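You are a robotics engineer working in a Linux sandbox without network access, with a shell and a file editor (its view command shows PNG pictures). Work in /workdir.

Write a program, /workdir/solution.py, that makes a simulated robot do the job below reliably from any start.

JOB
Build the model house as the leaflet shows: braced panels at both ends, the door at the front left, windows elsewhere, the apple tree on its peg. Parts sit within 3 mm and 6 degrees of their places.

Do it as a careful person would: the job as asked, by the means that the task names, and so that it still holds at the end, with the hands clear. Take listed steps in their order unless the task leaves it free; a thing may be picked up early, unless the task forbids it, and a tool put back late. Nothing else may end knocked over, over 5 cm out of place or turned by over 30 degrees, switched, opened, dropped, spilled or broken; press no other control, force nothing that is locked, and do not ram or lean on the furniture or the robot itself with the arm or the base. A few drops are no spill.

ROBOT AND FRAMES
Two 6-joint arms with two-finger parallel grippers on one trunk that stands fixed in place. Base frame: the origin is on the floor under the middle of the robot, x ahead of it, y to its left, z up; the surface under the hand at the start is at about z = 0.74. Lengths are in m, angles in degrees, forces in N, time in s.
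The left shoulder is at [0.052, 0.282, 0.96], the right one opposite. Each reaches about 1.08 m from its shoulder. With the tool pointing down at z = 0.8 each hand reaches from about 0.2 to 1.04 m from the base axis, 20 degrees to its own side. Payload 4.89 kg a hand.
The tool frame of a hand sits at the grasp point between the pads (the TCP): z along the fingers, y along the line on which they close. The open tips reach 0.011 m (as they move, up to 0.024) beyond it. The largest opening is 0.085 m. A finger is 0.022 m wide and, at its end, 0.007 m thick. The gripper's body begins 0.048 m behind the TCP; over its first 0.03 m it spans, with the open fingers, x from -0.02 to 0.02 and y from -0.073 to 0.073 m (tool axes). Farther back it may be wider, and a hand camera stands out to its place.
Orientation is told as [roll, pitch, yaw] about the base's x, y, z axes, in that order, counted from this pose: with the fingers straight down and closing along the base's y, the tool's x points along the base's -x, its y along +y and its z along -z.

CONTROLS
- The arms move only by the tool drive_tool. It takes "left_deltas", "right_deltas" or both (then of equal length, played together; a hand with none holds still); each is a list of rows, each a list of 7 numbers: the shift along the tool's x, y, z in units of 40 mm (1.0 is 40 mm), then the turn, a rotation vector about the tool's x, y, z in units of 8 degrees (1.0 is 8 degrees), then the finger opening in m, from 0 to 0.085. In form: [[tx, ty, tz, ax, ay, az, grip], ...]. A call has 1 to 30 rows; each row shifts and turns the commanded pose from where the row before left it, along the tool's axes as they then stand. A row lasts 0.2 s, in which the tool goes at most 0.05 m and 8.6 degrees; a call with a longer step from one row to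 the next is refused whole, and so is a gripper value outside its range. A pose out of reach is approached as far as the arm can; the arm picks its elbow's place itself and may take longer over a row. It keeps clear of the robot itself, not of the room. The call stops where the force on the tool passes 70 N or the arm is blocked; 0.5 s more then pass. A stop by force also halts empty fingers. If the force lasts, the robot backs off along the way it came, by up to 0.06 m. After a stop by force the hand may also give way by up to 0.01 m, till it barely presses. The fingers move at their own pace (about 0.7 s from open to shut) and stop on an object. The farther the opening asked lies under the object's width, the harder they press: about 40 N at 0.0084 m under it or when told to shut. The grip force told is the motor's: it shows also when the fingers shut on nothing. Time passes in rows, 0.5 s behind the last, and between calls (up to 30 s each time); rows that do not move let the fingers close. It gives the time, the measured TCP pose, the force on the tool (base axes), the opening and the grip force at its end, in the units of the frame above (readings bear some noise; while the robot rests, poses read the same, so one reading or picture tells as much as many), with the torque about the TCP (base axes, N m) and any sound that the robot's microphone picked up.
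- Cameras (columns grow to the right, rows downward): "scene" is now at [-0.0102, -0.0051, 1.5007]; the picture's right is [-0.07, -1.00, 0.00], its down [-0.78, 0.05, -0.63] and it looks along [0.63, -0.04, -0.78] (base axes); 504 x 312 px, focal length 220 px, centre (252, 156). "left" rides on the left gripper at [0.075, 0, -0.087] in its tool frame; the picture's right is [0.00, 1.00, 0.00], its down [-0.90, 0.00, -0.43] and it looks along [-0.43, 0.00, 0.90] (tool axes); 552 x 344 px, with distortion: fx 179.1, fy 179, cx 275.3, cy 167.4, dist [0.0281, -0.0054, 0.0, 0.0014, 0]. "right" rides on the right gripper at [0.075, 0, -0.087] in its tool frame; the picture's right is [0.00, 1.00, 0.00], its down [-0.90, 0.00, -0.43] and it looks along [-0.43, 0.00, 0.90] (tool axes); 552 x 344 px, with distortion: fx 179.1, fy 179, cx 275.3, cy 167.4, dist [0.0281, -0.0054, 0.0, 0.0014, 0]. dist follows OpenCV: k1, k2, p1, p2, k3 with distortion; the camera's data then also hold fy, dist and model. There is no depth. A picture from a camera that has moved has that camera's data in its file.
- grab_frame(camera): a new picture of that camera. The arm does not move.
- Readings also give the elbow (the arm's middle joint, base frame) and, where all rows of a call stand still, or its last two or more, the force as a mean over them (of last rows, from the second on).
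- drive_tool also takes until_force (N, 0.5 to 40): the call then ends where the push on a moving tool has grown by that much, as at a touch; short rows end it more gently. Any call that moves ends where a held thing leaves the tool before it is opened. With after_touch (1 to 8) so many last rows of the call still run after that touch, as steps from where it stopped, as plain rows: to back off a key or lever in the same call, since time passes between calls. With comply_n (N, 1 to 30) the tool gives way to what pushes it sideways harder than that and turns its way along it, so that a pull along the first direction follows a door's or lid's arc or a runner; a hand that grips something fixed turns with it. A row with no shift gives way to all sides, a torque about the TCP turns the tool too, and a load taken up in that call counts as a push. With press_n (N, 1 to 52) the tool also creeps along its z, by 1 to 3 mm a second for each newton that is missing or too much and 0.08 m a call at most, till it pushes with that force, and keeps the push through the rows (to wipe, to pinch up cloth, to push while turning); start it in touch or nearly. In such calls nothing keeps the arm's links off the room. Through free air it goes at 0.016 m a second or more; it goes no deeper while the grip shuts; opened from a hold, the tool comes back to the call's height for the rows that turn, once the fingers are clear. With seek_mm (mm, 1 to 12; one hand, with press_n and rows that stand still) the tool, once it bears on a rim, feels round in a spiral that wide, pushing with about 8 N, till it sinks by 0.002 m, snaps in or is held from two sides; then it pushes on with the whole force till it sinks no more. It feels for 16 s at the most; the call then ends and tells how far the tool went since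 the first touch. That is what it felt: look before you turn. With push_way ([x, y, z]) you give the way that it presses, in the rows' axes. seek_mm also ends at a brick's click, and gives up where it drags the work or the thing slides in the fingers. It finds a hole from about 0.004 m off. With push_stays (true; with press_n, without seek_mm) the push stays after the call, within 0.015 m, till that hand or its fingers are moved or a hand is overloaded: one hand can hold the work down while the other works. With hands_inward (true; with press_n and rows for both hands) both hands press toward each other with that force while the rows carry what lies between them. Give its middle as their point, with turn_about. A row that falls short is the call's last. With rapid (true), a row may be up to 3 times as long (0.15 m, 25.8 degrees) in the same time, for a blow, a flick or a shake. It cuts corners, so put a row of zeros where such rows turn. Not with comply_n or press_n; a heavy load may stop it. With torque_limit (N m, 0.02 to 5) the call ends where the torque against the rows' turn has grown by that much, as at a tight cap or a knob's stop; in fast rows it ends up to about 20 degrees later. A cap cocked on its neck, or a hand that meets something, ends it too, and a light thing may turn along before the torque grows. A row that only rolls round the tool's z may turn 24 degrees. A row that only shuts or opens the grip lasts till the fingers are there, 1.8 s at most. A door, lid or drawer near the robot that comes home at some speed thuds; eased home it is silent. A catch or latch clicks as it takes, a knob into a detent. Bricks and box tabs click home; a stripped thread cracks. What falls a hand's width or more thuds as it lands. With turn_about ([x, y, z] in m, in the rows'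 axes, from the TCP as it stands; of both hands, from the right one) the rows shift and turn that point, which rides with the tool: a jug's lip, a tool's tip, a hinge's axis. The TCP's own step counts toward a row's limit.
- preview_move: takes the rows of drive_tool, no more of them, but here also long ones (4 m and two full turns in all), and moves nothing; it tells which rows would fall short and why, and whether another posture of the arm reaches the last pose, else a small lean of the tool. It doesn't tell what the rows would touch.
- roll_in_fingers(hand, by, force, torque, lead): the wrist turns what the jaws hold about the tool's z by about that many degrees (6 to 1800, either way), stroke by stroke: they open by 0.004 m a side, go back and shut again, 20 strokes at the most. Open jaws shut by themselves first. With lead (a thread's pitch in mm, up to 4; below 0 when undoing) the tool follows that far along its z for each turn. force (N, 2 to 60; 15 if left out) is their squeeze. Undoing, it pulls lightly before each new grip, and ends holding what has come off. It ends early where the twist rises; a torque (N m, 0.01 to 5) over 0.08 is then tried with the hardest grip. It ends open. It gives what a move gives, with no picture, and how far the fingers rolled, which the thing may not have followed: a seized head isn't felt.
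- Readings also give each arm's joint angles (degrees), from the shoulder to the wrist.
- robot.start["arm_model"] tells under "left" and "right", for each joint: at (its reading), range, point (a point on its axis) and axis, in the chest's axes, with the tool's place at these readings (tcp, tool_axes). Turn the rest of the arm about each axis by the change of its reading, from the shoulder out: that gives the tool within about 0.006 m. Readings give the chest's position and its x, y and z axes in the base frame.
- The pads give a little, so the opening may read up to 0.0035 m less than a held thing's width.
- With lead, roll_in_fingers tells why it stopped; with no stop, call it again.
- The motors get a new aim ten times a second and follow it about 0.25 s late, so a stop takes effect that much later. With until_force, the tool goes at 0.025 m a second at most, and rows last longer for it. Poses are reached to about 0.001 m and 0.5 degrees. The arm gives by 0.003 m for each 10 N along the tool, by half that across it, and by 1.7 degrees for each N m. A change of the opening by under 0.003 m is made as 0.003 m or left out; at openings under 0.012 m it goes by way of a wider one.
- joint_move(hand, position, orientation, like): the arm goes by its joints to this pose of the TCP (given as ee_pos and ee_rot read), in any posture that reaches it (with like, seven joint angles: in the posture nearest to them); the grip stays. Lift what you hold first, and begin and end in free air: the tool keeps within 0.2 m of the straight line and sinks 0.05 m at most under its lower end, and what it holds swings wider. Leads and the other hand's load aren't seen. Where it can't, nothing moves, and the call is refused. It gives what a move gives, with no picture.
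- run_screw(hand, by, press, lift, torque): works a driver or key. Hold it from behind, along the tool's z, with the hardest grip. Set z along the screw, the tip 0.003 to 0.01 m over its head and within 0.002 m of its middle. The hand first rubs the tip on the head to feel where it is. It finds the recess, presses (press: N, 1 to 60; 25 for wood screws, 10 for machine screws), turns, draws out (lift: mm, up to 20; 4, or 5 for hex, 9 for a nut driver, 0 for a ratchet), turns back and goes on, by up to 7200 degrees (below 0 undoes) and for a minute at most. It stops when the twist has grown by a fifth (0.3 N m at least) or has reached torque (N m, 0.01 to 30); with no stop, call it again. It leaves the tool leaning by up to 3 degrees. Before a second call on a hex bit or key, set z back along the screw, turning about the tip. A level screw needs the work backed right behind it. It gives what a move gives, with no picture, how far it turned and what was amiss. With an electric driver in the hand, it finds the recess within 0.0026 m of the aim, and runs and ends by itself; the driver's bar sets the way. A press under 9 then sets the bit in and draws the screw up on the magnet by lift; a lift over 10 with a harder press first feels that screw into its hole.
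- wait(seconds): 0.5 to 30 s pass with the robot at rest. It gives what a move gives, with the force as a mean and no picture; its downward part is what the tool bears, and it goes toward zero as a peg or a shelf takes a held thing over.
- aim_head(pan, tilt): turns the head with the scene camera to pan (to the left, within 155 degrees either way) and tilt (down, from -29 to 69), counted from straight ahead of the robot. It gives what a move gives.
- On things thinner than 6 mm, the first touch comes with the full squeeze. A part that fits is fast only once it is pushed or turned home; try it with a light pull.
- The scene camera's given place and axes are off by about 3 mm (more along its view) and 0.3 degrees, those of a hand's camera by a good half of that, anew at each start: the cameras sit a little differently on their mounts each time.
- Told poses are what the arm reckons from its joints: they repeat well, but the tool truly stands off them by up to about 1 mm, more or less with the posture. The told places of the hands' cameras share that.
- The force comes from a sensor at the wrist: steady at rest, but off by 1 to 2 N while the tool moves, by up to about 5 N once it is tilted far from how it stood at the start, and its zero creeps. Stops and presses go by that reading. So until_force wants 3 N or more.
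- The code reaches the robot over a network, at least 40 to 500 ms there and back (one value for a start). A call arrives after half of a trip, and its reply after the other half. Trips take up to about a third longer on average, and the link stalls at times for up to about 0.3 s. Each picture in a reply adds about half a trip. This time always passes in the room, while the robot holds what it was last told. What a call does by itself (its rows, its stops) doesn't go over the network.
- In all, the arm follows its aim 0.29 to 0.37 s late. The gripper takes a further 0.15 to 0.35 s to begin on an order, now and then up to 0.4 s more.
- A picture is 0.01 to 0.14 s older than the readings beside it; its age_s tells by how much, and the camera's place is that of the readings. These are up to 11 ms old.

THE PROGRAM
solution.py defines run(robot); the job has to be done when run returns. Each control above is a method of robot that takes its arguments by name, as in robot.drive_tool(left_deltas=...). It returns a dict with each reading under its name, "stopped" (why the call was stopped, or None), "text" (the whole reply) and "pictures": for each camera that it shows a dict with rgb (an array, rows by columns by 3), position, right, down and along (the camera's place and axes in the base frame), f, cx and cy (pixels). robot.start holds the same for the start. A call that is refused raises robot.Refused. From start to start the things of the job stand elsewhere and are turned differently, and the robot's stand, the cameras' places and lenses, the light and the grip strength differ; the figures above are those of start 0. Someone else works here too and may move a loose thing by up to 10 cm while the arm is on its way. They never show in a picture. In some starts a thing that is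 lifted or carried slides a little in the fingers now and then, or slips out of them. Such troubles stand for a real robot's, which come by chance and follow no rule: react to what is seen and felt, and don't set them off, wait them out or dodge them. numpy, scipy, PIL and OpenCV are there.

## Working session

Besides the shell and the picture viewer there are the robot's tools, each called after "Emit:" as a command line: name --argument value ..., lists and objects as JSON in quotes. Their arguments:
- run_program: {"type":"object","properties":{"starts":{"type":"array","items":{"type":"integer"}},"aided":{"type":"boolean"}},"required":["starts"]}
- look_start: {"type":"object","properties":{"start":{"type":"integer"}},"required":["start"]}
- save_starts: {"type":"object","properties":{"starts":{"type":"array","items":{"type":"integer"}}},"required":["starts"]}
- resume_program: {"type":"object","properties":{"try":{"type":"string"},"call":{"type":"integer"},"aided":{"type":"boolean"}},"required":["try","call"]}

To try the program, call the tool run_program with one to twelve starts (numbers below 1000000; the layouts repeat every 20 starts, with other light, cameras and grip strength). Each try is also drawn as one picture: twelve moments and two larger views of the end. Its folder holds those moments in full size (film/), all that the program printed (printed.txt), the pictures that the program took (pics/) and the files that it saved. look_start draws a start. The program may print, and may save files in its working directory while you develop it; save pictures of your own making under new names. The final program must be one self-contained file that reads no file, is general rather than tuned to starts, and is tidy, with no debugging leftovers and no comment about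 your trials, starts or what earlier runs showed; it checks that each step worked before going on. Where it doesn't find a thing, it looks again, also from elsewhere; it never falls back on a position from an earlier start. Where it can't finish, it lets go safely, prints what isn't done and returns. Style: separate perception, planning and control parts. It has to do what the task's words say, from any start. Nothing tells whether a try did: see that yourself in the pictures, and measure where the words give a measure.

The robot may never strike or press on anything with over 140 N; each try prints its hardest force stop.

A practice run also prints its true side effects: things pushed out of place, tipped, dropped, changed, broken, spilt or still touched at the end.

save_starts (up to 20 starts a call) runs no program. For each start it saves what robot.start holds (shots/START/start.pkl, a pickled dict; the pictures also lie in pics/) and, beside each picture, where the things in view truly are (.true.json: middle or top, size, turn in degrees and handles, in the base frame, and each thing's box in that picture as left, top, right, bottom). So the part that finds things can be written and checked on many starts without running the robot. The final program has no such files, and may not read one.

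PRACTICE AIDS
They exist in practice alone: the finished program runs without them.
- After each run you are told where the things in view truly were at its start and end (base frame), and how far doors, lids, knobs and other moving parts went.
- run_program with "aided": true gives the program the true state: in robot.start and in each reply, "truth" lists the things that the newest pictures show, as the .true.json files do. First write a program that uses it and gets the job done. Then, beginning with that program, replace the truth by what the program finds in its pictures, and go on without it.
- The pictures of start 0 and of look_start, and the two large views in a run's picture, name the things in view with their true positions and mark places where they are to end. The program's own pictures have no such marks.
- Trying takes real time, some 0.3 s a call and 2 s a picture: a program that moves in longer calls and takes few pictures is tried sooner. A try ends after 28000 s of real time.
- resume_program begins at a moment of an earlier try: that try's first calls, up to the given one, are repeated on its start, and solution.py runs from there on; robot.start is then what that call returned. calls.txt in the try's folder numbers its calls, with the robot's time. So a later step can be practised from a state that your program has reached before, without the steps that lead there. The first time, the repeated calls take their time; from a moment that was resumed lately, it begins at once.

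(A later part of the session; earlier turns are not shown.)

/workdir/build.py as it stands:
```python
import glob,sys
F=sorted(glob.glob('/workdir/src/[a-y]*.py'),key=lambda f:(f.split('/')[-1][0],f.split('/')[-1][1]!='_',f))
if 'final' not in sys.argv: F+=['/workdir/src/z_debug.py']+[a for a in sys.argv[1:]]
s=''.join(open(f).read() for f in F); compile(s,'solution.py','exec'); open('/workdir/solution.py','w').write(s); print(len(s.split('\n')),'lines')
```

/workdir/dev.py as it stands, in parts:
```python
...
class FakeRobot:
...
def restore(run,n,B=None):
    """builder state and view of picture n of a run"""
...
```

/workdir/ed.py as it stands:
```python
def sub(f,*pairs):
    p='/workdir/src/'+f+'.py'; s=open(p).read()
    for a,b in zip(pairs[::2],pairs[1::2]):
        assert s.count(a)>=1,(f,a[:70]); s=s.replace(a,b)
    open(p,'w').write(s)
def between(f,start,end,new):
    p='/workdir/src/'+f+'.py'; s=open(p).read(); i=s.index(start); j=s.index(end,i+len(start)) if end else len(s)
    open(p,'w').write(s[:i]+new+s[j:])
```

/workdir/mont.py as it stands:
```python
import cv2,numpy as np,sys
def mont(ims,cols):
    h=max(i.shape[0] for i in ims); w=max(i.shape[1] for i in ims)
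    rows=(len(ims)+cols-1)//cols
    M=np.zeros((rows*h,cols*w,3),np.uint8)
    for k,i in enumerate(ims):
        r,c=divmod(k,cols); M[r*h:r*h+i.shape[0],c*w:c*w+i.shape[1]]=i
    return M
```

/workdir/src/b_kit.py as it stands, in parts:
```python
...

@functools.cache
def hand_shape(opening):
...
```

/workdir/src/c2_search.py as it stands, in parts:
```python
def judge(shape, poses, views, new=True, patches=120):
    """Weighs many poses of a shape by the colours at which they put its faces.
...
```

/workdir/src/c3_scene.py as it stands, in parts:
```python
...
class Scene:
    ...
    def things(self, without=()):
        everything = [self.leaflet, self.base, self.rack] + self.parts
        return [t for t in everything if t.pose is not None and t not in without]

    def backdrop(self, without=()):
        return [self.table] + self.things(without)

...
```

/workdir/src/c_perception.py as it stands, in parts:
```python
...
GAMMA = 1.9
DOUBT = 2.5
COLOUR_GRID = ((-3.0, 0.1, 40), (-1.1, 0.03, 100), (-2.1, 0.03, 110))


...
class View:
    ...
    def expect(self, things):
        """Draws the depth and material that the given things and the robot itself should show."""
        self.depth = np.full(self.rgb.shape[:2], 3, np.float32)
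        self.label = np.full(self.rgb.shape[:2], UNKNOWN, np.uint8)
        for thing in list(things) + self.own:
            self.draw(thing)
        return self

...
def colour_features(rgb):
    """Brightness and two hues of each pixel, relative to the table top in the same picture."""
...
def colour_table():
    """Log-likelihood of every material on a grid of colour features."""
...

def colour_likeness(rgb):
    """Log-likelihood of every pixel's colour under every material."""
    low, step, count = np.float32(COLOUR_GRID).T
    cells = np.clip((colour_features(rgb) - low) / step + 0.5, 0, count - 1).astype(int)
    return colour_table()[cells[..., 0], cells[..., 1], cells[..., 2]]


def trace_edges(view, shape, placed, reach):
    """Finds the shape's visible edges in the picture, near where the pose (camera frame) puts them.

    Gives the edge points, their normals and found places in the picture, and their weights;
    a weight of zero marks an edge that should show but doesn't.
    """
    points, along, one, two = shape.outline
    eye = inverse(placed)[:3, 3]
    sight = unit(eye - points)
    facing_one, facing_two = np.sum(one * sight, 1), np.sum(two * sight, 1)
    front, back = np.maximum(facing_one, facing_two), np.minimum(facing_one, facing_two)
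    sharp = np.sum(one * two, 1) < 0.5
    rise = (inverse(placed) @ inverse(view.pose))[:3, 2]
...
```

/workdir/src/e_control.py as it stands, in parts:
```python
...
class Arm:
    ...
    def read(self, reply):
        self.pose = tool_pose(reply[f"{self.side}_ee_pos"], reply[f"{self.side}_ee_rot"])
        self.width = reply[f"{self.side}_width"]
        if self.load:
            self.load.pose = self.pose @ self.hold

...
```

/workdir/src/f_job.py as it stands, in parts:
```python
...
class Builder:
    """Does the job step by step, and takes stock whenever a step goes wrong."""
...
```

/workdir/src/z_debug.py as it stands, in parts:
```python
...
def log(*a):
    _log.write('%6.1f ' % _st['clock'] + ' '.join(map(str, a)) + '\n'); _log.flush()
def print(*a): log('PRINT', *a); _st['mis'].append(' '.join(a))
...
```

```bash
cd /workdir; cat dev.py; cat src/z_debug.py; cat > t_bright.py <<'E'
import numpy as np, cv2, glob
for n in range(40):
    out=[]
    for cam in ('left','right','scene'):
        f=glob.glob(f'shots/{n}/pics/000_{cam}.png')
        if not f: out.append('-'); continue
        rgb=cv2.imread(f[0])[...,::-1].astype(np.float32)
        logs=np.log(cv2.GaussianBlur(rgb,(0,0),0.6)+8); r,g,b=np.moveaxis(logs,-1,0)
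        t=(b-r>0.12)&(b-r<0.8)&(b-g<0.3)&(g>4.3)
        m=np.median(rgb[t],0) if t.sum() else np.zeros(3)
        out.append(f'{cam[0]} {m.astype(int)} {t.mean():.2f} clip {(rgb.min(-1)>=250).mean():.3f}')
    print(n,' | '.join(out))
E
python t_bright.py
```

```text
import glob,json,pickle,time,sys
FILES=sorted(glob.glob('/workdir/src/[a-y]*.py'),key=lambda f:(f.split('/')[-1][0],f.split('/')[-1][1]!='_',f))
for _f in FILES: exec(compile(open(_f).read(),_f,'exec'))
from mont import mont
np.set_printoptions(precision=2,suppress=True,linewidth=170)
def loadpic(base):
    p=json.load(open(base+'.json')); p['rgb']=cv2.imread(base+'.png')[:,:,::-1]; return p
_a=unit(np.array([-0.43,0,0.903])); CAMT=frame(np.array([[0,1,0],np.cross(_a,[0,1,0]),_a]).T,(0.075,0,-0.087))
def overlay(view,items,scale=3,crop=None,dots=True):
    im=cv2.resize(np.clip(view.rgb,0,255).astype(np.uint8)[:,:,::-1],None,fx=scale,fy=scale,interpolation=cv2.INTER_CUBIC)
    for shape,pose in items:
        placed=inverse(view.pose)@pose
        pts,n,found,w=trace_edges(view,shape,placed,1.5)
        px=view.pixels(carry(placed,pts))
        for p,f,ww,nn in zip(px,found,w,n):
            c=(0,255,0) if ww>0 and abs((p-f)@nn)<0.7 else (0,0,255)
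            if dots: cv2.circle(im,tuple(np.rint(((p+.5)*scale-.5)*16).astype(int)),12,c,-1,cv2.LINE_AA,4)
    if crop:
        c=np.mean([view.project(carry(p,s.middle)) for s,p in items],0)
        x,y=np.clip(c-crop/2,0,view.size-crop).astype(int); im=im[y*scale:(y+crop)*scale,x*scale:(x+crop)*scale]
    return im
def V(path,mount=np.eye(4),w=None):
    p=loadpic('/workdir/runs/'+path); v=View(p,mount,[]); v.w=p.get('w',0.085) if w is None else w; v.p=p
    v.own=[Thing(hand_at(v.w),v.told@inverse(CAMT))]; return v
PAL=np.array([(220,170,130),(20,50,100),(170,235,250),(90,170,230),(40,160,170),(40,170,40),(170,170,190),(80,70,60),(40,70,200),(200,80,0),(200,50,160),(0,0,0),(255,255,255),(128,0,128)],np.uint8)
def truth(s,cam='scene'): return json.load(open(f'/workdir/shots/{s%20}/pics/000_{cam}.true.json'))['things']

class FakeRobot:
    def __init__(s,n=0): s.start=pickle.load(open(f'/workdir/shots/{n%20}/start.pkl','rb'))
def restore(run,n,B=None):
    """builder state and view of picture n of a run"""
    d=glob.glob(f'/workdir/runs/{run}*')[0]; p=pickle.load(open(f'{d}/p{n:03d}.pkl','rb')); p['rgb']=cv2.imread(f'{d}/p{n:03d}.png')[:,:,::-1]; st=p['state']
    arms=st['arms']; i=0 if p['side']=='right' else 1
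    v=View(p,arms[i][2],[Thing(hand_at(a[1]),a[0]) for a in (arms[i],arms[1-i])]); v.state=st; v.arm=i
    if B is not None:
        s=B.scene
        for t,q in zip([s.leaflet,s.base,s.rack]+s.parts,st['poses']): t.pose=q
        if st['table']: s.table=Thing(Shape([box(*(2000*st['table'][1][:2]),(-30,0),TABLE)]),st['table'][0])
        s.seated={SEATS[k]:s.parts[j] for k,j in st['seated'].items()}; s.racked={k:s.parts[j] for k,j in st['racked'].items()}
        for a,(pose,w,m,h,l) in zip(B.hands.arms,arms): a.pose,a.width,a.mount,a.hold,a.load=pose,w,m,h,(None if l is None else s.parts[l])
    return v


# ---- development hooks (never part of the final program) ----
import json, time, traceback, pickle, os
np.set_printoptions(precision=2, suppress=True, linewidth=200)
_log = open('log.txt', 'w'); _st = dict(n=0, clock=0, truth=None, force={}, b=None, t0=time.time(), calls=0, mis=[])
def log(*a):
    _log.write('%6.1f ' % _st['clock'] + ' '.join(map(str, a)) + '\n'); _log.flush()
def print(*a): log('PRINT', *a); _st['mis'].append(' '.join(a))
def pp(p): return 'None' if p is None else '(%.1f %.1f %.1f y%.1f t%.1f)' % (*(p[:3, 3] * 1000), yaw_of(p), tilt_of(p))
def dd(a, b):
    d = inverse(a) @ b; return 'd[%.1f %.1f %.1f|%.1f %.1f %.1f]' % (*(d[:3, 3] * 1000), *turn_vector(d[:3, :3]))
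def true_near(th):
    if not _st['truth'] or th.pose is None: return ''
    c = th.middle(); T = [t for t in _st['truth'] if {'ridge': 'iris'}.get(th.kind.name.split()[0], th.kind.name.split()[0]) in t['name']]
    if not T: return ''
    t = min(T, key=lambda t: np.linalg.norm(c - t['centre']))
    return 'TRUE %s y%.0f t%s' % (np.round((np.array(t['centre']) - c) * 1000, 1), wrap(t.get('yaw', 0) - yaw_of(th.pose), 360 / th.kind.folds), t.get('tilt'))
def hook(cls, name):
    def deco(f):
        orig = getattr(cls, name) if not isinstance(cls, dict) else cls[name]
        def w(*a, **k): return f(orig, *a, **k)
        if isinstance(cls, dict): cls[name] = w
        else: setattr(cls, name, staticmethod(w) if isinstance(cls.__dict__[name], staticmethod) else w)
    return deco
def snap():
    B = _st['b']; s = B.scene
    every = [s.leaflet, s.base, s.rack] + s.parts
    return dict(poses=[t.pose for t in every], table=None if s.table is None else (s.table.pose, s.table.shape.high),
                seated={SEATS.index(k): s.parts.index(v) for k, v in s.seated.items()}, racked={k: s.parts.index(v) for k, v in s.racked.items()},
                arms=[(a.pose, a.width, a.mount, a.hold, s.parts.index(a.load) if a.load else None) for a in B.hands.arms], truth=_st['truth'], call=_st.get('calls'),
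                mishaps=[(str(m), [every.index(t) for t in m.things], m.place) for m in B.mishaps])
class Spy:
    def __init__(s, r): s._r = r; s.start = r.start; s.Refused = r.Refused; _st['truth'] = r.start.get('truth')
    def __getattr__(s, n):
        f = getattr(s._r, n)
        def w(**k):
            r = f(**k); _st['clock'] = r.get('clock', _st['clock']); _st['truth'] = r.get('truth', _st['truth']); _st['reply'] = r; _st['calls'] += 1
            _st['force'].update({a: (r[a + '_force'], r[a + '_moment']) for a in ('left', 'right') if a + '_force' in r})
            if n == 'grab_frame':
                p = r['pictures'][k['camera']]; _st['n'] += 1
                cv2.imwrite('p%03d.png' % _st['n'], np.asarray(p['rgb'], np.uint8)[:, :, ::-1])
                pickle.dump(dict({a: b for a, b in p.items() if a != 'rgb'}, side=k['camera'], state=snap()), open('p%03d.pkl' % _st['n'], 'wb'))
            elif r.get('stopped') and 'changed by as much' not in r['stopped'] or 'press_n' in k or r.get('sound') or 'short' in r.get('text', ''):
                log('   CALL', _st['calls'], [a for a in k if 'deltas' not in a], (r.get('stopped') or '')[:110], r.get('sound') or '', [l[:200] for l in r['text'].split('\n') if 'short' in l][:1] or '')
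            return r
        return w
@hook(Builder, '__init__')
def _(o, self, robot): _st['b'] = self; o(self, robot if isinstance(robot, Spy) else Spy(robot))
@hook(Scene, 'locate')
def _(o, self, th, views, *a, **k):
    t = time.time(); r = o(self, th, views, *a, **k)
    log('locate', th.kind.name, r, 'p%d' % _st['n'], *((pp(th.pose), np.array(judge(th.shape, th.pose, views, patches=1500)), 'e%.2f' % edge_share(th.shape, th.pose, views), true_near(th)) if r else ()), '%.0fs' % (time.time() - t)); return r
@hook(Scene, 'follow')
def _(o, self, th, views, *a, **k):
    b = th.pose; r = o(self, th, views, *a, **k)
    log('  follow', th.kind.name, r, 'p%d' % _st['n'], dd(b, th.pose), np.array(judge(th.shape, th.pose, views, new=False, patches=1500)), 'e%.2f' % edge_share(th.shape, th.pose, views), true_near(th)); return r
@hook(globals(), 'find_mount')
def _(o, s, p, views):
    r = o(s, p, views); log('mount', len(views), dd(np.eye(4), r[0]), pp(r[1])); return r
@hook(Hands, 'measure_load')
def _(o, self, arm, *a):
    b = arm.load.pose; r = o(self, arm, *a); R = arm.pose[:3, :3].T; p = arm.load.pose; d = R @ (p[:3, 3] - b[:3, 3]) * 1000
    log('  SLID' if np.linalg.norm(d) > 2.5 else '  held', 'p%d' % _st['n'], d, R @ turn_vector(p[:3, :3] @ b[:3, :3].T), 'w%.4f' % arm.width, np.array(judge(arm.load.shape, p, [r], new=False, patches=1500)), 'e%.2f' % edge_share(arm.load.shape, p, [r]), true_near(arm.load)); return r
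@hook(Hands, 'lower')
def _(o, arm, goal, *a, **k):
    r = o(arm, goal, *a, **k); log('  lower', dd(goal, arm.load.pose), 'F', *_st['force'].get(arm.side)); return r
@hook(Builder, 'attempt')
def _(o, self, skill, part, move, **k):
    def leg(m, pose): return '%s g%s w%.0f lean %.0f>%.0f' % (m.arm.side, np.round(m.grip.pose[:3, 3] * 1000), m.grip.width * 1000, lean_of(pose @ m.grip.pose), lean_of(m.goal @ m.grip.pose))
    log('DO', skill.__name__, SEATS.index(k['seat']) if k else pp((move.then or move).goal), part.kind.name, leg(move, part.pose), leg(move.then, move.goal) if move.then else '', 'p%d' % _st['n'], 'real %.0f' % (time.time() - _st['t0'])); return o(self, skill, part, move, **k)
@hook(Builder, 'inspect')
def _(o, self, parts):
    o(self, parts); s = self.scene
    if len(parts) == 1: return log('ROOF', dd(s.base.pose @ SEATS[15].pose, parts[0].pose))
    log('FINAL', *('%s:%.1f/%.0f' % (k.kind.name[:2], *np.multiply(mismatch(k.kind, v.pose, s.base.pose @ k.pose), (1000, 1))) for k, v in s.seated.items()))
@hook(globals(), 'run')
def _(o, robot):
    import builtins
    try: o(robot)
    except Exception as e:
        log(''.join('%s:%d ' % (f.name, f.lineno) for f in traceback.extract_tb(e.__traceback__) if f.name not in 'w_'), repr(e)[:300]); builtins.print('EXC', repr(e)[:200])
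    builtins.print(len(_st['mis']) - 1, 'mishaps;', _st['mis'][-1:], 'seated', len(_st['b'].scene.seated), 'real %.0f' % (time.time() - _st['t0']))
0 l [117 138 150] 0.40 clip 0.000 | r [151 174 187] 0.53 clip 0.000 | s [135 166 190] 0.35 clip 0.003
1 l [132 154 169] 0.47 clip 0.000 | r [131 158 178] 0.47 clip 0.000 | s [133 169 194] 0.38 clip 0.003
2 l [124 144 159] 0.49 clip 0.000 | r [118 143 164] 0.52 clip 0.000 | s [141 179 210] 0.43 clip 0.018
3 l [134 165 188] 0.51 clip 0.000 | r [118 141 159] 0.54 clip 0.000 | s [126 167 193] 0.50 clip 0.000
4 l [141 172 196] 0.53 clip 0.000 | r [141 165 180] 0.51 clip 0.000 | s [136 162 182] 0.43 clip 0.000
5 l [134 164 185] 0.56 clip 0.000 | r [145 171 192] 0.54 clip 0.000 | s [149 179 199] 0.34 clip 0.006
6 l [139 167 189] 0.53 clip 0.000 | r [125 152 176] 0.48 clip 0.000 | s [136 172 200] 0.31 clip 0.011
7 l [137 169 193] 0.54 clip 0.000 | r [123 145 155] 0.46 clip 0.000 | s [118 144 157] 0.33 clip 0.000
8 l [103 137 162] 0.47 clip 0.000 | r [108 138 163] 0.51 clip 0.000 | s [125 159 185] 0.32 clip 0.000
9 l [125 148 161] 0.48 clip 0.000 | r [124 139 149] 0.53 clip 0.000 | s [124 149 163] 0.33 clip 0.000
10 l [133 154 167] 0.59 clip 0.000 | r [150 177 197] 0.54 clip 0.000 | s [123 162 192] 0.29 clip 0.001
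11 l [120 141 156] 0.48 clip 0.000 | r [136 159 175] 0.42 clip 0.000 | s [121 152 173] 0.44 clip 0.000
12 l [134 165 188] 0.53 clip 0.000 | r [121 149 175] 0.59 clip 0.000 | s [140 184 220] 0.35 clip 0.035
13 l [132 157 177] 0.48 clip 0.000 | r [140 172 196] 0.51 clip 0.000 | s [120 147 167] 0.44 clip 0.000
14 l [135 169 193] 0.54 clip 0.000 | r [138 170 197] 0.49 clip 0.002 | s [124 154 177] 0.35 clip 0.000
15 l [139 167 189] 0.49 clip 0.000 | r [131 161 182] 0.44 clip 0.000 | s [131 162 184] 0.40 clip 0.000
16 l [136 164 186] 0.49 clip 0.000 | r [111 137 156] 0.54 clip 0.000 | s [121 157 179] 0.40 clip 0.000
17 l [158 190 216] 0.50 clip 0.001 | r [129 157 178] 0.48 clip 0.000 | s [124 161 189] 0.44 clip 0.000
18 l [133 164 189] 0.55 clip 0.000 | r [140 170 193] 0.42 clip 0.001 | s [124 155 177] 0.33 clip 0.001
19 l [162 204 235] 0.58 clip 0.005 | r [159 193 224] 0.42 clip 0.023 | s [131 178 212] 0.44 clip 0.004
20 l [149 184 214] 0.59 clip 0.000 | r [143 173 200] 0.55 clip 0.000 | s [131 164 192] 0.42 clip 0.000
21 l [152 185 209] 0.55 clip 0.000 | r [144 176 203] 0.57 clip 0.000 | s [154 189 207] 0.38 clip 0.007
22 l [124 153 174] 0.50 clip 0.000 | r [134 162 179] 0.44 clip 0.000 | s [114 154 185] 0.37 clip 0.000
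23 l [123 148 168] 0.46 clip 0.000 | r [150 182 204] 0.53 clip 0.000 | s [141 175 204] 0.37 clip 0.001
24 l [136 172 194] 0.55 clip 0.000 | r [110 140 165] 0.40 clip 0.000 | s [117 156 183] 0.37 clip 0.001
25 l [131 156 176] 0.56 clip 0.000 | r [134 162 181] 0.56 clip 0.000 | s [127 156 177] 0.27 clip 0.000
26 l [135 162 185] 0.53 clip 0.000 | r [138 168 187] 0.48 clip 0.000 | s [115 144 168] 0.37 clip 0.000
27 l [126 148 162] 0.51 clip 0.000 | r [122 145 162] 0.54 clip 0.000 | s [121 163 189] 0.36 clip 0.002
28 l [138 163 183] 0.48 clip 0.000 | r [129 159 183] 0.43 clip 0.000 | s [132 171 200] 0.34 clip 0.001
29 l [119 151 174] 0.51 clip 0.000 | r [144 171 196] 0.48 clip 0.000 | s [123 161 190] 0.39 clip 0.001
30 l [140 168 190] 0.60 clip 0.000 | r [120 145 163] 0.54 clip 0.000 | s [150 179 194] 0.28 clip 0.005
31 l [118 139 152] 0.38 clip 0.000 | r [128 150 164] 0.41 clip 0.000 | s [111 149 170] 0.36 clip 0.000
32 l [113 144 167] 0.54 clip 0.000 | r [134 165 186] 0.58 clip 0.000 | s [128 163 185] 0.37 clip 0.000
33 l [132 151 168] 0.48 clip 0.000 | r [117 148 170] 0.53 clip 0.000 | s [131 165 184] 0.34 clip 0.003
34 l [148 177 201] 0.57 clip 0.000 | r [134 161 183] 0.52 clip 0.000 | s [122 163 195] 0.35 clip 0.000
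35 l [144 172 197] 0.51 clip 0.000 | r [131 157 178] 0.39 clip 0.000 | s [126 159 180] 0.37 clip 0.000
36 l [130 159 180] 0.53 clip 0.000 | r [170 202 221] 0.55 clip 0.000 | s [143 188 204] 0.16 clip 0.001
37 l [117 141 159] 0.48 clip 0.000 | r [113 138 157] 0.51 clip 0.000 | s [111 148 175] 0.36 clip 0.000
38 l [154 173 187] 0.54 clip 0.000 | r [131 159 179] 0.49 clip 0.000 | s [134 167 193] 0.47 clip 0.000
39 l [126 151 167] 0.55 clip 0.000 | r [123 148 168] 0.53 clip 0.000 | s [117 152 176] 0.32 clip 0.000
```

```bash
cd /workdir; cat ed.py; head -30 src/a_geometry.py; grep -n "colour_features" -r src *.py | cut -c1-120; grep -n "PRINT\|False" runs/015_start19/log.txt | cut -c1-170
```

```text
def sub(f,*pairs):
    p='/workdir/src/'+f+'.py'; s=open(p).read()
    for a,b in zip(pairs[::2],pairs[1::2]):
        assert s.count(a)>=1,(f,a[:70]); s=s.replace(a,b)
    open(p,'w').write(s)
def between(f,start,end,new):
    p='/workdir/src/'+f+'.py'; s=open(p).read(); i=s.index(start); j=s.index(end,i+len(start)) if end else len(s)
    open(p,'w').write(s[:i]+new+s[j:])
"""Builds the model house of the leaflet with a two-armed robot.

The file has five parts: geometry, the kit (shapes and places of the parts),
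perception, planning, and control with the job itself.
Lengths are in metres and angles in degrees; shapes are drawn in millimetres.
"""
import collections
import contextlib
import copy
import functools
import itertools

import cv2
import numpy as np
from scipy.optimize import linear_sum_assignment
from scipy.spatial import ConvexHull
from scipy.spatial.distance import cdist
from scipy.spatial.transform import Rotation

# =============================================================================
# Geometry
# =============================================================================

MM = 0.001
UP = np.array([0.0, 0.0, 1.0])


def unit(v):
    return v / np.maximum(np.linalg.norm(v, axis=-1, keepdims=True), 1e-12)

src/c_perception.py:120:def colour_features(rgb):
src/c_perception.py:148:    cells = np.clip((colour_features(rgb) - low) / step + 0.5, 0, count - 1).astype(int)
src/b2_colours.py:3:# Tones of each material: share, mean and spread of brightness and two hues (see colour_features).
colem.py:5:out='\n\n# Tones of each material: share, mean and spread of brightness and two hues (see colour_features).\n
colfit.py:4:    F=colour_features(v.rgb); out=[]
solution.py:525:# Tones of each material: share, mean and spread of brightness and two hues (see colour_features).
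solution.py:677:def colour_features(rgb):
solution.py:705:    cells = np.clip((colour_features(rgb) - low) / step + 0.5, 0, count - 1).astype(int)
t_16.py:6:    F=colour_features(v.rgb); m=cv2.erode(np.uint8(v.label==PLASTER),np.ones((3,3)))>0
78: 297.6 PRINT Looking again: the post does not go into its place.
121: 488.3 PRINT Looking again: the window panel has been moved.
129: 549.3 PRINT Looking again: the post slipped out of the fingers.
139: 624.2 PRINT Looking again: the window panel has been moved.
194: 764.5 PRINT Looking again: the post does not go into its place.
259:1008.1 PRINT Looking again: the braced panel has been moved.
281:1116.3 PRINT Looking again: the door panel slipped out of the fingers.
326:1356.4   follow gable False p191 d[0.0 0.0 0.0|0.0 0.0 0.0] [-0.14  0.38] e0.49 TRUE [ 1.   1.7 -0.3] y0 t0
327:1356.4 PRINT Looking again: the gable is not where it should be.
336:1411.3 PRINT Looking again: the gable slipped out of the fingers.
351:1503.7   follow gable False p211 d[0.0 0.0 0.0|0.0 0.0 0.0] [-0.16  0.38] e0.89 TRUE [ 0.1  1.1 -0.3] y0 t0
352:1503.7 PRINT Looking again: the gable is not where it should be.
380:1638.7 PRINT Looking again: the chimney slipped out of the fingers.
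389:1719.0   follow roof False p237 d[-2.6 2.2 0.0|0.0 0.0 -0.2] [0.69 0.77] e0.98 
390:1719.0 PRINT Looking again: the roof is not where it should be.
440:1936.5 PRINT The house is built.
```

```bash
cd /workdir; cat src/e_control.py src/f_job.py
```

```text
# =============================================================================
# Control
# =============================================================================

class Mishap(Exception):
    """A step went otherwise than planned; the things named have to be looked at again."""

    def __init__(self, text, *things, place=None):
        super().__init__(text)
        self.things = [thing for thing in things if thing]
        self.place = self.things[0].middle() if place is None else place


class Stuck(Exception):
    """The job cannot be finished."""


class Arm:
    """One arm with its hand and camera. While it has a load, hold is that part's pose in the tool."""

    def __init__(self, robot, side):
        self.robot, self.side, self.sign = robot, side, 1 if side == "left" else -1
        self.linkage = Linkage(robot.start["arm_model"][side], np.array(robot.start["chest position"]))
        self.home = tool_pose((0.33, 0.58 * self.sign, 1.1), (0, 0, 0))
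        self.mount, self.opening = np.eye(4), WIDEST
        self.load = self.grip = self.hold = None
        self.read(robot.start)

    def read(self, reply):
        self.pose = tool_pose(reply[f"{self.side}_ee_pos"], reply[f"{self.side}_ee_rot"])
        self.width = reply[f"{self.side}_width"]
        if self.load:
            self.load.pose = self.pose @ self.hold

    def hand(self):
        return Thing(hand_at(self.width), self.pose)

    def near(self, goal, distance, angle=180):
        return np.linalg.norm(self.pose[:3, 3] - goal[:3, 3]) < distance and turn_between(self.pose, goal) < angle

    def drive(self, goals, stride=0.045, **options):
        """Drives the tool through poses, and gives the reason if it was stopped."""
        rows, last = [], self.pose
        for goal in goals:
            count = 1 + int(max(np.linalg.norm(goal[:3, 3] - last[:3, 3]) / stride, turn_between(last, goal) / 8.4))
            poses = [blend(last, goal, share) for share in np.linspace(0, 1, count + 1)]
            for before, after in zip(poses, poses[1:]):
                step = inverse(before) @ after
                rows.append([*step[:3, 3] / 0.04, *turn_vector(step[:3, :3]) / 8, self.opening])
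            last = goal
        for first in range(0, len(rows), 30):
            width = self.width
            reply = self.robot.drive_tool(**{f"{self.side}_deltas": np.array(rows[first:first + 30]).tolist()},
                                          **options)
            self.read(reply)
            if self.load and (self.width < width - 0.003 or "left the tool" in (reply["stopped"] or "")):
                self.report_slip()
            if reply["stopped"]:
                return reply["stopped"]
        return None

    def report_slip(self):
        """Gives up a load that has slipped; if the fingers have caught it again, it is set down on the spot."""
        part, place = self.load, self.load.middle()
        self.load = part.pose = None
        self.read(self.robot.wait(seconds=1.5))
        if self.width > 0.002:
            self.set_down()
        raise Mishap(f"the {part.kind.name} slipped out of the fingers", part, place=place)

    def go(self, *goals):
        """Moves through free air; if it can't get there, it goes back the way it came."""
        way = [self.pose, *goals]
        stopped = self.drive(goals)
        if not stopped and not self.near(goals[-1], 0.002, 1) and self.near(goals[-1], 0.02, 8):
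            stopped = self.drive(goals[-1:], until_force=8)
        if stopped or not self.near(goals[-1], 0.005, 3):
            place = self.pose[:3, 3]
            nearest = np.argmin([np.linalg.norm(p[:3, 3] - place) + MM * turn_between(p, self.pose) for p in way])
            self.drive(way[:max(nearest, 1)][::-1])
            raise Mishap(f"the {self.side} hand did not get where it was sent", self.load, place=place)

    def feel(self, *goals, stride=0.004, force=4):
        """Moves gently until it gets there or touches something; true at a touch."""
        return self.drive(goals, stride, until_force=force) is not None

    def set_fingers(self, opening):
        self.opening = float(opening)
        self.drive([self.pose])

    def close_on(self, part, grip):
        self.set_fingers(0)
        if abs(self.width - grip.width) > 0.0035:
            self.grip = grip
            self.release()
            raise Mishap(f"the fingers did not close on the {part.kind.name} as planned", part)
        off = (inverse(self.pose) @ part.pose @ grip.pose)[:3, 3]
        self.load, self.grip, self.hold = part, grip, shifted(inverse(grip.pose), off * (1, 0, 1))

    def release(self, farther=0.0):
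        """Opens the fingers and draws them back from the part."""
        self.load = None
        self.set_fingers(min(WIDEST, max(self.grip.opening, self.width + 0.008)))
        self.go(backed(self.pose, self.grip.retreat + farther))

    def set_down(self):
        """Lowers the hand until what it holds rests on something, and lets go."""
        self.feel(raised(self.pose, TABLE_Z + 0.02 - self.pose[2, 3]), stride=0.005)
        self.release()

    def look(self, others):
        picture = self.robot.grab_frame(camera=self.side)["pictures"][self.side]
        return View(picture, self.mount, [self.hand(), *others])


class Hands:
    """The skills of the two arms: looking, taking, inserting, setting down and handing over."""

    SURVEY = ((0.50, 0.42, 8), (0.78, 0.45, 5), (0.72, 0.10, 5), (0.50, 0.10, 8))
    # Where a part is tried in turn when it lands on the edge of its seat: along and across the pads, in mm.
    TRIALS = ((0, 0), (-0.4, 0), (0, 0), (-0.8, 0), (0, 0.6), (0, -0.6), (0.7, 0), (-0.7, 0.5), (-0.7, -0.5),
              (0, 0), (-1.4, 0), (0.7, 0.6), (0.7, -0.6), (1.4, 0), (0, 1.3), (0, -1.3), (-2.3, 0), (2.3, 0))

    def __init__(self, robot, scene):
        self.arms = [Arm(robot, "right"), Arm(robot, "left")]
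        self.scene = scene
        self.planner = Planner(scene, self.arms)

    def other(self, arm):
        return self.arms[1 - self.arms.index(arm)]

    def travel(self, arm, goal, opening=None, alone=True):
        """Takes a hand to a pose by a safe route, with the other arm out of the way unless it is needed."""
        other = self.other(arm)
        if alone:
            self.park(other)
        route = self.planner.route(arm, goal, [other.hand()])
        if opening is not None and not arm.load:
            if opening > arm.opening and not arm.near(route[0], 0.002):
                arm.go(route[0])
            arm.opening = float(opening)
        arm.go(*route)

    def park(self, arm):
        if not arm.near(arm.home, 0.02):
            self.travel(arm, arm.home, alone=False)

    def look(self, arm):
        return arm.look([self.other(arm).hand()])

    def survey(self, shift):
        """Pictures of the whole table from above."""
        views = []
        for arm in self.arms:
            for x, y, pitch in self.SURVEY:
                self.travel(arm, tool_pose((x - shift, (y + shift) * arm.sign, 1.08), (0, pitch, 0)), WIDEST)
                views.append(self.look(arm))
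        return views

    def look_around(self, point, distance=0.24, arm=None, **options):
        """Close pictures of a place from several sides, by the arm that can get round it best."""
        nearest = sorted([arm] if arm else self.arms, key=lambda a: np.linalg.norm(point - a.linkage.foot))
        rounds = [(a, list(self.planner.viewpoints(a, point, distance, **options))) for a in nearest]
        arm, tools = max(rounds, key=lambda r: len(r[1]))
        views = []
        for tool in tools:
            self.travel(arm, tool, WIDEST)
            views.append(self.look(arm))
        return views

    def measure(self, views, *things):
        for thing in things:
            if not self.scene.follow(thing, views):
                raise Mishap(f"the {thing.kind.name} is not where it should be", thing)

    def check_around(self, views, point):
        """Makes sure that the things near a point are still in their places."""
        doubted = [t for t in self.scene.doubted(views) if np.linalg.norm(t.middle() - point) < 0.2]
        doubted = [t for t in doubted if all(t is not arm.load for arm in self.arms)]
        if doubted:
            raise Mishap(f"the {doubted[0].kind.name} has been moved", *doubted)

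    def measure_load(self, arm, doubt=1.0):
        """Measures how the part sits in the fingers, and gives the picture; with little doubt only slides count."""
        view = self.look(arm).expect(self.scene.backdrop([arm.load]))
        if self.scene.lost(arm.load, view):
            arm.set_fingers(0)
        sway = 2.0 if arm.load.kind is TREE else 0.25
        steady = doubt * np.array([0.4 * MM, 0.25 * MM, 0.4 * MM, sway, sway, 0.2])
        arm.load.pose = find_held(arm.load.shape, arm.pose @ arm.hold, view,
                                  arm.pose[:3, :3], carry(arm.pose, arm.grip.contact), steady)
        arm.hold = inverse(arm.pose) @ arm.load.pose
        return view

    def take(self, part, move):
        """Grips a part; false if a close look shows that the move has to be planned anew."""
        scene, arm, grip, before = self.scene, move.arm, move.grip, part.pose
        above, views = backed(part.pose @ grip.pose, grip.retreat), []
        for tool in (self.planner.side_view(arm, above), above):
            if tool is not None:
                self.travel(arm, tool, grip.opening)
                views.append(self.look(arm))
        self.measure(views, *scene.carrier(part), part)
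        self.check_around(views[-1:], part.middle())
        if np.linalg.norm(part.pose[:3, 3] - before[:3, 3]) > 0.006 or turn_between(part.pose, before) > 6:
            return False
        if not self.planner.hand_fits(scene.relief([part]).widened(0.001), grip, part.pose @ grip.pose):
            return False
        self.reach_for(arm, part, grip)
        scene.free(part)
        scene.cornered.discard(part)
        return True

    @staticmethod
    def reach_for(arm, part, grip):
        tool = part.pose @ grip.pose
        arm.go(backed(tool, grip.retreat - 0.01))
        if arm.feel(backed(tool, grip.retreat - 0.014), tool, stride=0.005) and not arm.near(tool, 0.003):
            arm.go(backed(arm.pose, grip.retreat))
            raise Mishap(f"the fingers met something on their way to the {part.kind.name}", part)
        arm.close_on(part, grip)

    @staticmethod
    def lower(arm, goal, entry):
        """Lines the load up just above its seat and lowers it until it bears on something; gives its height then."""
        part, tool = arm.load, goal @ inverse(arm.hold)
        if not (arm.feel(raised(tool, entry + 0.007), stride=0.005)
                or arm.feel(raised(tool, entry + 0.0035), raised(tool, -0.01))):
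            raise Mishap(f"nothing bears the {part.kind.name} at its place", part)
        if SEATED < part.pose[2, 3] - goal[2, 3] < entry - 0.003:
            arm.drive([arm.pose] * 8, press_n=7, comply_n=2)
        return part.pose[2, 3] - goal[2, 3]

    def insert(self, arm, seat, twin):
        """Brings the load into its seat, as that twin of its pose."""
        scene, part = self.scene, arm.load
        self.travel(arm, raised(scene.target(seat) @ twin @ inverse(arm.hold), seat.entry + HOVER))
        for count, (along, across) in enumerate(self.TRIALS):
            views = [self.measure_load(arm, 0.05 if count else 1.0)]
            self.measure(views, scene.base)
            self.check_around(views, part.middle())
            goal, tool = scene.target(seat) @ twin, arm.pose
            offset = along * np.cross(tool[:3, 1], tool[:3, 2] * UP) / max(abs(tool[2, 2]), 0.5) + across * tool[:3, 1]
            if part.pose[2, 3] - goal[2, 3] < seat.entry + 0.004:
                arm.go(raised(tool, goal[2, 3] + seat.entry + 0.01 - part.pose[2, 3]))
            height = self.lower(arm, shifted(goal, MM * offset * (1, 1, 0)), seat.entry)
            if height < SEATED:
                return
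            arm.go(raised(arm.pose, max(seat.entry + 0.012 - height, 0.005)))
        raise Mishap(f"the {part.kind.name} does not go into its place", part, scene.base)

    def install(self, part, seat, move):
        scene, arm = self.scene, move.arm
        twin = inverse(scene.target(seat)) @ move.goal
        self.travel(arm, raised(move.goal @ move.grip.pose, max(seat.entry + HOVER, 0.05)), WIDEST)
        self.measure([self.look(arm)], scene.base, *(scene.seated[s] for s in seat.on))
        if not self.take(part, move):
            return
        self.insert(arm, seat, twin)
        part.pose, scene.seated[seat] = scene.target(seat) @ twin, part
        arm.release()
        self.measure([self.look(arm)], scene.base, part)

    def adjust(self, part, seat, move):
        """Sets a seated part a little way along in its seat."""
        arm, way = move.arm, move.goal[:3, 3] - part.pose[:3, 3]
        self.planner.failures[part, "adjusted"] += 1
        if not self.take(part, move):
            return
        goal = shifted(part.pose, way)
        for _ in range(4):
            arm.go(raised(arm.pose, 0.012))
            self.lower(arm, goal, SEATED)
            if abs(unit(way) @ (part.pose - goal)[:3, 3]) < 0.5 * MM:
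                break
        part.pose, self.scene.seated[seat] = goal, part
        arm.release()

    def put_down(self, arm, goal):
        """Sets the load down on the table."""
        part = arm.load
        self.travel(arm, raised(goal @ inverse(arm.hold), 0.03))
        self.measure_load(arm)
        arm.feel(raised(goal @ inverse(arm.hold), 0.012), raised(goal @ inverse(arm.hold), -0.008), force=3.5)
        part.pose = shifted(goal, (part.pose[:3, 3] - goal[:3, 3]) * (1, 1, 0))
        arm.release()

    def hand_over(self, part, move):
        """Passes the load of the move's first arm to the second one."""
        giver, taker, grip = move.arm, move.then.arm, move.then.grip
        self.travel(giver, move.goal @ inverse(giver.hold))
        self.measure_load(giver)
        self.travel(taker, backed(part.pose @ grip.pose, grip.retreat + 0.08), grip.opening, alone=False)
        taker.go(backed(part.pose @ grip.pose, grip.retreat))
        try:
            giver.set_fingers(0)
            self.measure([self.look(taker)], part)
            self.reach_for(taker, part, grip)
        except Mishap:
            taker.go(backed(taker.pose, 0.08))
            raise
        giver.release(0.08)

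    def shift(self, part, move):
        """Carries out a move that ends on the table."""
        if not self.take(part, move):
            return
        if move.then:
            self.hand_over(part, move)
            move = move.then
        self.put_down(move.arm, move.goal)
        self.measure([self.look(move.arm)], part)

    def drag(self, part, move):
        """Draws a part that can't be gripped a little way along, under the shut fingers."""
        arm, way = move.arm, move.goal[:3, 3] - part.pose[:3, 3]
        self.planner.failures[part, "dragged"] += 1
        self.travel(arm, raised(move.grip.pose, 0.02), 0)
        if arm.feel(raised(move.grip.pose, -0.006), force=3):
            arm.drive([arm.pose, shifted(arm.pose, way)], 0.005, press_n=4, push_way=(-UP @ arm.pose[:3, :3]).tolist())
        arm.go(raised(arm.pose, 0.04))
        raise Mishap(f"the {part.kind.name} had to be drawn into the open", part)

    def unload(self):
        """Sets down whatever the hands hold; where no free place is in reach, right below them."""
        for arm in self.arms:
            if arm.load and self.other(arm).load:
                arm.release(0.08)
            if arm.load:
                goal = self.planner.resting_place(arm)
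                if goal is None:
                    arm.set_down()
                else:
                    self.put_down(arm, goal)


class Builder:
    """Does the job step by step, and takes stock whenever a step goes wrong."""

    SHIFTS = (0.0, 0.12, -0.04)
    MOST_STEPS = 250

    def __init__(self, robot):
        self.scene = Scene()
        self.hands = Hands(robot, self.scene)
        self.planner = self.hands.planner
        self.chores = [self.first_look, *(functools.partial(self.calibrate, arm) for arm in self.hands.arms[::-1]),
                       self.read_rack]
        self.mishaps = []

    def first_look(self):
        """Finds the table and what stands on it."""
        scene, views = self.scene, []
        for shift in self.SHIFTS:
            views += self.hands.survey(shift)
            scene.table = find_table(views)
            if scene.table:
                scene.search(views, fallen=False)
            if all(thing.pose is not None for thing in (scene.leaflet, scene.base, scene.rack)):
                return
        raise Stuck("the base, the rack or the leaflet is not to be seen")

    def calibrate(self, arm):
        """Finds how a hand's camera sits on its mount, from pictures of the base."""
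        base = self.scene.base
        views = self.hands.look_around(base.middle(), 0.21, arm, lean=0)
        views += self.hands.look_around(base.middle(), 0.3, arm, yaws=(-90, 0, 90), lean=20)
        if len(views) < 3:
            return
        for view in views:
            view.expect(self.scene.backdrop([base]))
        mount, pose = find_mount(base.shape, base.pose, views)
        for view in views:
            view.pose = view.told @ mount
        if min(edge_share(base.shape, pose, [view]) for view in views) < 0.5:
            raise Mishap("the base is not where it should be", base)
        arm.mount = mount
        self.scene.move(base, pose)

    def read_rack(self):
        """Finds which panel stands where in the rack."""
        scene = self.scene
        views = self.hands.look_around(scene.rack.middle(), 0.28, lean=20)
        self.hands.measure(views, scene.rack)
        scene.sort_panels(views)

    def search(self):
        """Looks all over the table for what is missing."""
        scene = self.scene
        found, views = [], []
        for shift in self.SHIFTS:
            views += self.hands.survey(shift)
            scene.table = find_table(views) or scene.table
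            found += scene.review(views)
            if not scene.missing():
                return self.examine(found)
        if scene.base.pose is not None:
            views = self.hands.look_around(scene.base.middle(), 0.22, yaws=range(-150, 180, 60), lean=-10)
            found += scene.review(views)
        if scene.missing():
            raise Stuck(f"the {scene.missing()[0].kind.name} is nowhere to be seen")
        return self.examine(found)

    def examine(self, things):
        """Searches anew in close pictures for things that were found somewhere else, until two results agree."""
        scene = self.scene
        for thing in (thing for thing in things if thing.pose is not None):
            for distance in (0.22, 0.19, 0.25):
                before, middle = thing.pose, thing.middle()
                scene.forget(thing)
                scene.review(self.hands.look_around(middle, distance))
                if thing.pose is None or lie_alike(thing.shape, before, thing.pose):
                    break

    def take_stock(self, mishap):
        """Frees the hands and finds out what has changed around the place of a mishap."""
        scene = self.scene
        self.hands.unload()
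        place = next((t.middle() for t in mishap.things if t.pose is not None), mishap.place)
        place = np.array([*place[:2], (scene.relief().level(place) + TABLE_Z) / 2])
        found = scene.review(self.hands.look_around(place, 0.27), mishap.things)
        self.examine(found)

    def advance(self):
        """Brings the next part of the leaflet into place, or does what has to come before that."""
        scene, planner = self.scene, self.planner
        seat = next(s for s in SEATS if s not in scene.seated)
        strays = scene.strays()
        move = self.centring(*seat.on) if seat.kind is RIDGE and not strays else None
        if move:
            return self.attempt(self.hands.adjust, scene.seated[seat.on[0]], move, seat=seat.on[0])
        parts = strays[:1] or sorted((p for p in scene.loose() if p.kind is seat.kind),
                                     key=lambda p: np.linalg.norm(p.middle() - scene.base.middle()))
        for part in parts:
            if part.kind is seat.kind and len(strays) < 2:
                move = planner.direct(part, twins(seat.kind, scene.target(seat)), seat.entry + HOVER, 31)
                if move:
                    return self.attempt(self.hands.install, part, move, seat=seat)
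        for part in strays or parts:
            move = planner.rearrangement(part)
            if move:
                return self.attempt(self.hands.shift, part, move)
        for part in strays or parts:
            blocker, drag = planner.blocker(part), planner.dragging(part)
            move = blocker and planner.rearrangement(blocker)
            if drag and (not move or blocker in scene.seated.values()):
                return self.attempt(self.hands.drag, part, drag)
            if move:
                scene.cornered.add(part)
                return self.attempt(self.hands.shift, blocker, move)
        raise Stuck(f"there is no way to grip the {(strays or parts)[0].kind.name}")

    def centring(self, seat):
        """The move that centres the roof, which has play along its ridge; None if it lies well."""
        scene, roof = self.scene, self.scene.seated[seat]
        self.inspect([roof])
        ridge = scene.base.pose[:3, 0]
        off = ridge @ (roof.pose - scene.base.pose @ seat.pose)[:3, 3]
        if abs(off) < MM or self.planner.failures[roof, "adjusted"] > 2:
            return None
        return self.planner.direct(roof, np.array([shifted(roof.pose, -off * ridge)]))

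    def attempt(self, skill, part, move, **details):
        """Carries out a move; the planner will shy from its grips and arms if they keep failing."""
        try:
            skill(part, move=move, **details)
        except Mishap:
            for leg in filter(None, (move, move.then)):
                self.planner.failures.update([(part, leg.grip), (part, leg.arm)])
            raise

    def inspect(self, parts):
        """Looks at the house from all sides, and checks that these parts sit in their places."""
        base = self.scene.base
        self.hands.measure(self.hands.look_around(base.middle() + 0.07 * UP, 0.3, lean=25), base, *parts)

    def build(self):
        scene = self.scene
        for _ in range(self.MOST_STEPS):
            try:
                if self.mishaps:
                    self.take_stock(self.mishaps[-1])
                    self.mishaps.pop()
                elif scene.missing() and self.chores[:1] != [self.first_look] and (
                        not self.chores or scene.base.pose is None or scene.rack.pose is None):
                    self.search()
                elif self.chores:
                    self.chores[0]()
                    self.chores.pop(0)
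                elif len(scene.seated) < len(SEATS):
                    self.advance()
                else:
                    return self.inspect([p for p in scene.parts if p not in scene.covered()])
            except Mishap as mishap:
                print(f"Looking again: {mishap}.")
                self.mishaps = self.mishaps[-2:] + [mishap]
        raise Stuck("too many steps went wrong")

    def withdraw(self):
        """Leaves both hands empty and clear of the table."""
        for _ in range(3):
            with contextlib.suppress(Mishap):
                self.hands.unload()
                for arm in self.hands.arms:
                    self.hands.park(arm)
                return


def run(robot):
    builder = Builder(robot)
    try:
        builder.build()
        print("The house is built.")
    except (Stuck, robot.Refused) as reason:
        left = collections.Counter(s.kind.name for s in SEATS if s not in builder.scene.seated)
        print(f"Stopped: {reason}. Not in place:", ", ".join(f"{n} x {name}" for name, n in left.items()) or "unknown")
    finally:
        builder.withdraw()
```

```bash
cd /workdir; cat > t_ov.py <<'E'
exec(open('/workdir/dev.py').read())
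B=Builder(FakeRobot(19)); s=B.scene
for n in (74,189,191,209,211,215,237):
    t=time.time(); v=restore('015_start19',n,B); dt=time.time()-t
    v.expect(s.backdrop())
    out=[]
    for t in s.things():
        e,si=judge(t.shape,t.pose,[v],new=False,patches=600)
        if si>0.25: out.append('%s %.2f/%.2f'%(t.kind.name[:5],e,si))
    print(n,'%.2fs'%dt,' '.join(out))
E
python t_ov.py
python - <<'E'
from ed import *
between('c_perception','def colour_features(rgb):','@functools.cache','''def colour_features(logs):
    """Brightness and two hues, from the logarithms of red, green and blue."""
    red, green, blue = np.moveaxis(logs, -1, 0)
    return np.stack([(red + green + blue) / 3, red - green, blue - green], -1)


def table_colour(logs):
    """The colour features of the table top in a picture; all other colours are told relative to them."""
    red, green, blue = np.moveaxis(logs, -1, 0)
    table = (blue - red > 0.12) & (blue - red < 0.8) & (blue - green < 0.3) & (green > 4.3) & (blue < BURNT_OUT)
    return np.median(colour_features(logs[table]), axis=0) if table.sum() > 200 else np.float32([5.05, -0.17, 0.11])


''')
between('c_perception','def colour_likeness(rgb):','def trace_edges','''def colour_likeness(rgb):
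    """Log-likelihood of every pixel's colour under every material; a burnt-out channel may truly be brighter."""
    logs = np.log(cv2.GaussianBlur(rgb, (0, 0), 0.6) + 8)
    low, step, count = np.float32(COLOUR_GRID).T
    low = low + table_colour(logs[::3, ::3])

    def look_up(values):
        cells = np.clip((colour_features(values) - low) / step + 0.5, 0, count - 1).astype(int)
        return colour_table()[cells[..., 0], cells[..., 1], cells[..., 2]]

    likeness, glare = look_up(logs), logs.max(-1) > BURNT_OUT
    burnt = logs[glare]
    likeness[glare] = functools.reduce(np.maximum, (
        look_up(burnt + (burnt > BURNT_OUT) * np.float32(excess))
        for excess in itertools.product((0, 0.06, 0.12, 0.18, 0.24), (0, 0.06, 0.12, 0.18), (0, 0.06))))
    return likeness


''')
sub('c_perception','DOUBT = 2.5\n','DOUBT = 2.5\nBURNT_OUT = np.log(248 + 8)\n')
E
python t_ov.py
```

```text
74 0.16s base 0.33/0.37 rack 0.48/0.52 post 0.44/0.50 post 0.61/0.86 post 0.26/0.44 brace 0.05/0.31 windo -0.00/0.43 door  0.19/0.59 loft  0.28/0.57 ridge 0.26/0.27
189 0.06s rack 0.32/0.41 gable 0.37/0.85 gable -0.15/0.38 apple 0.12/0.34
191 0.04s leafl 0.25/0.31 base 0.39/0.41 rack 0.54/0.55 loft  1.15/1.30 gable -0.16/0.38 ridge 0.40/0.57 apple 0.71/0.90
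209 0.03s base 0.26/0.28 rack 0.54/0.59 windo 0.37/0.42 gable -0.24/0.38
211 0.05s base 0.56/0.58 loft  1.15/1.19 gable -0.16/0.38 gable 0.48/1.12 ridge 0.34/0.42 chimn 0.81/1.05 apple 0.42/0.52
215 0.04s loft  1.10/1.18 gable 0.37/0.94
237 0.03s rack 0.71/0.82 roof 0.59/0.68 ridge 0.39/0.82 chimn 0.85/0.93 apple 0.72/0.89
74 0.28s base 0.33/0.37 rack 0.48/0.52 post 0.45/0.50 post 0.61/0.86 post 0.28/0.44 brace 0.18/0.31 windo 0.19/0.43 door  0.33/0.59 loft  0.28/0.57 ridge 0.26/0.27
189 0.19s rack 0.32/0.41 gable 0.63/0.85 gable 0.34/0.38 apple 0.12/0.34
191 0.13s leafl 0.25/0.31 base 0.40/0.41 rack 0.54/0.55 loft  1.24/1.30 gable 0.27/0.38 ridge 0.40/0.57 apple 0.72/0.90
209 0.20s base 0.26/0.28 rack 0.58/0.59 windo 0.37/0.42 gable 0.33/0.38
211 0.07s base 0.56/0.58 loft  1.14/1.19 gable 0.29/0.38 gable 0.81/1.12 ridge 0.34/0.42 chimn 0.81/1.05 apple 0.42/0.52
215 0.14s loft  1.17/1.18 gable 0.68/0.94
237 0.08s rack 0.71/0.82 roof 0.60/0.68 ridge 0.38/0.82 chimn 0.86/0.93 apple 0.72/0.89
```

```bash
cd /workdir; python build.py
```

```text
2341 lines
```

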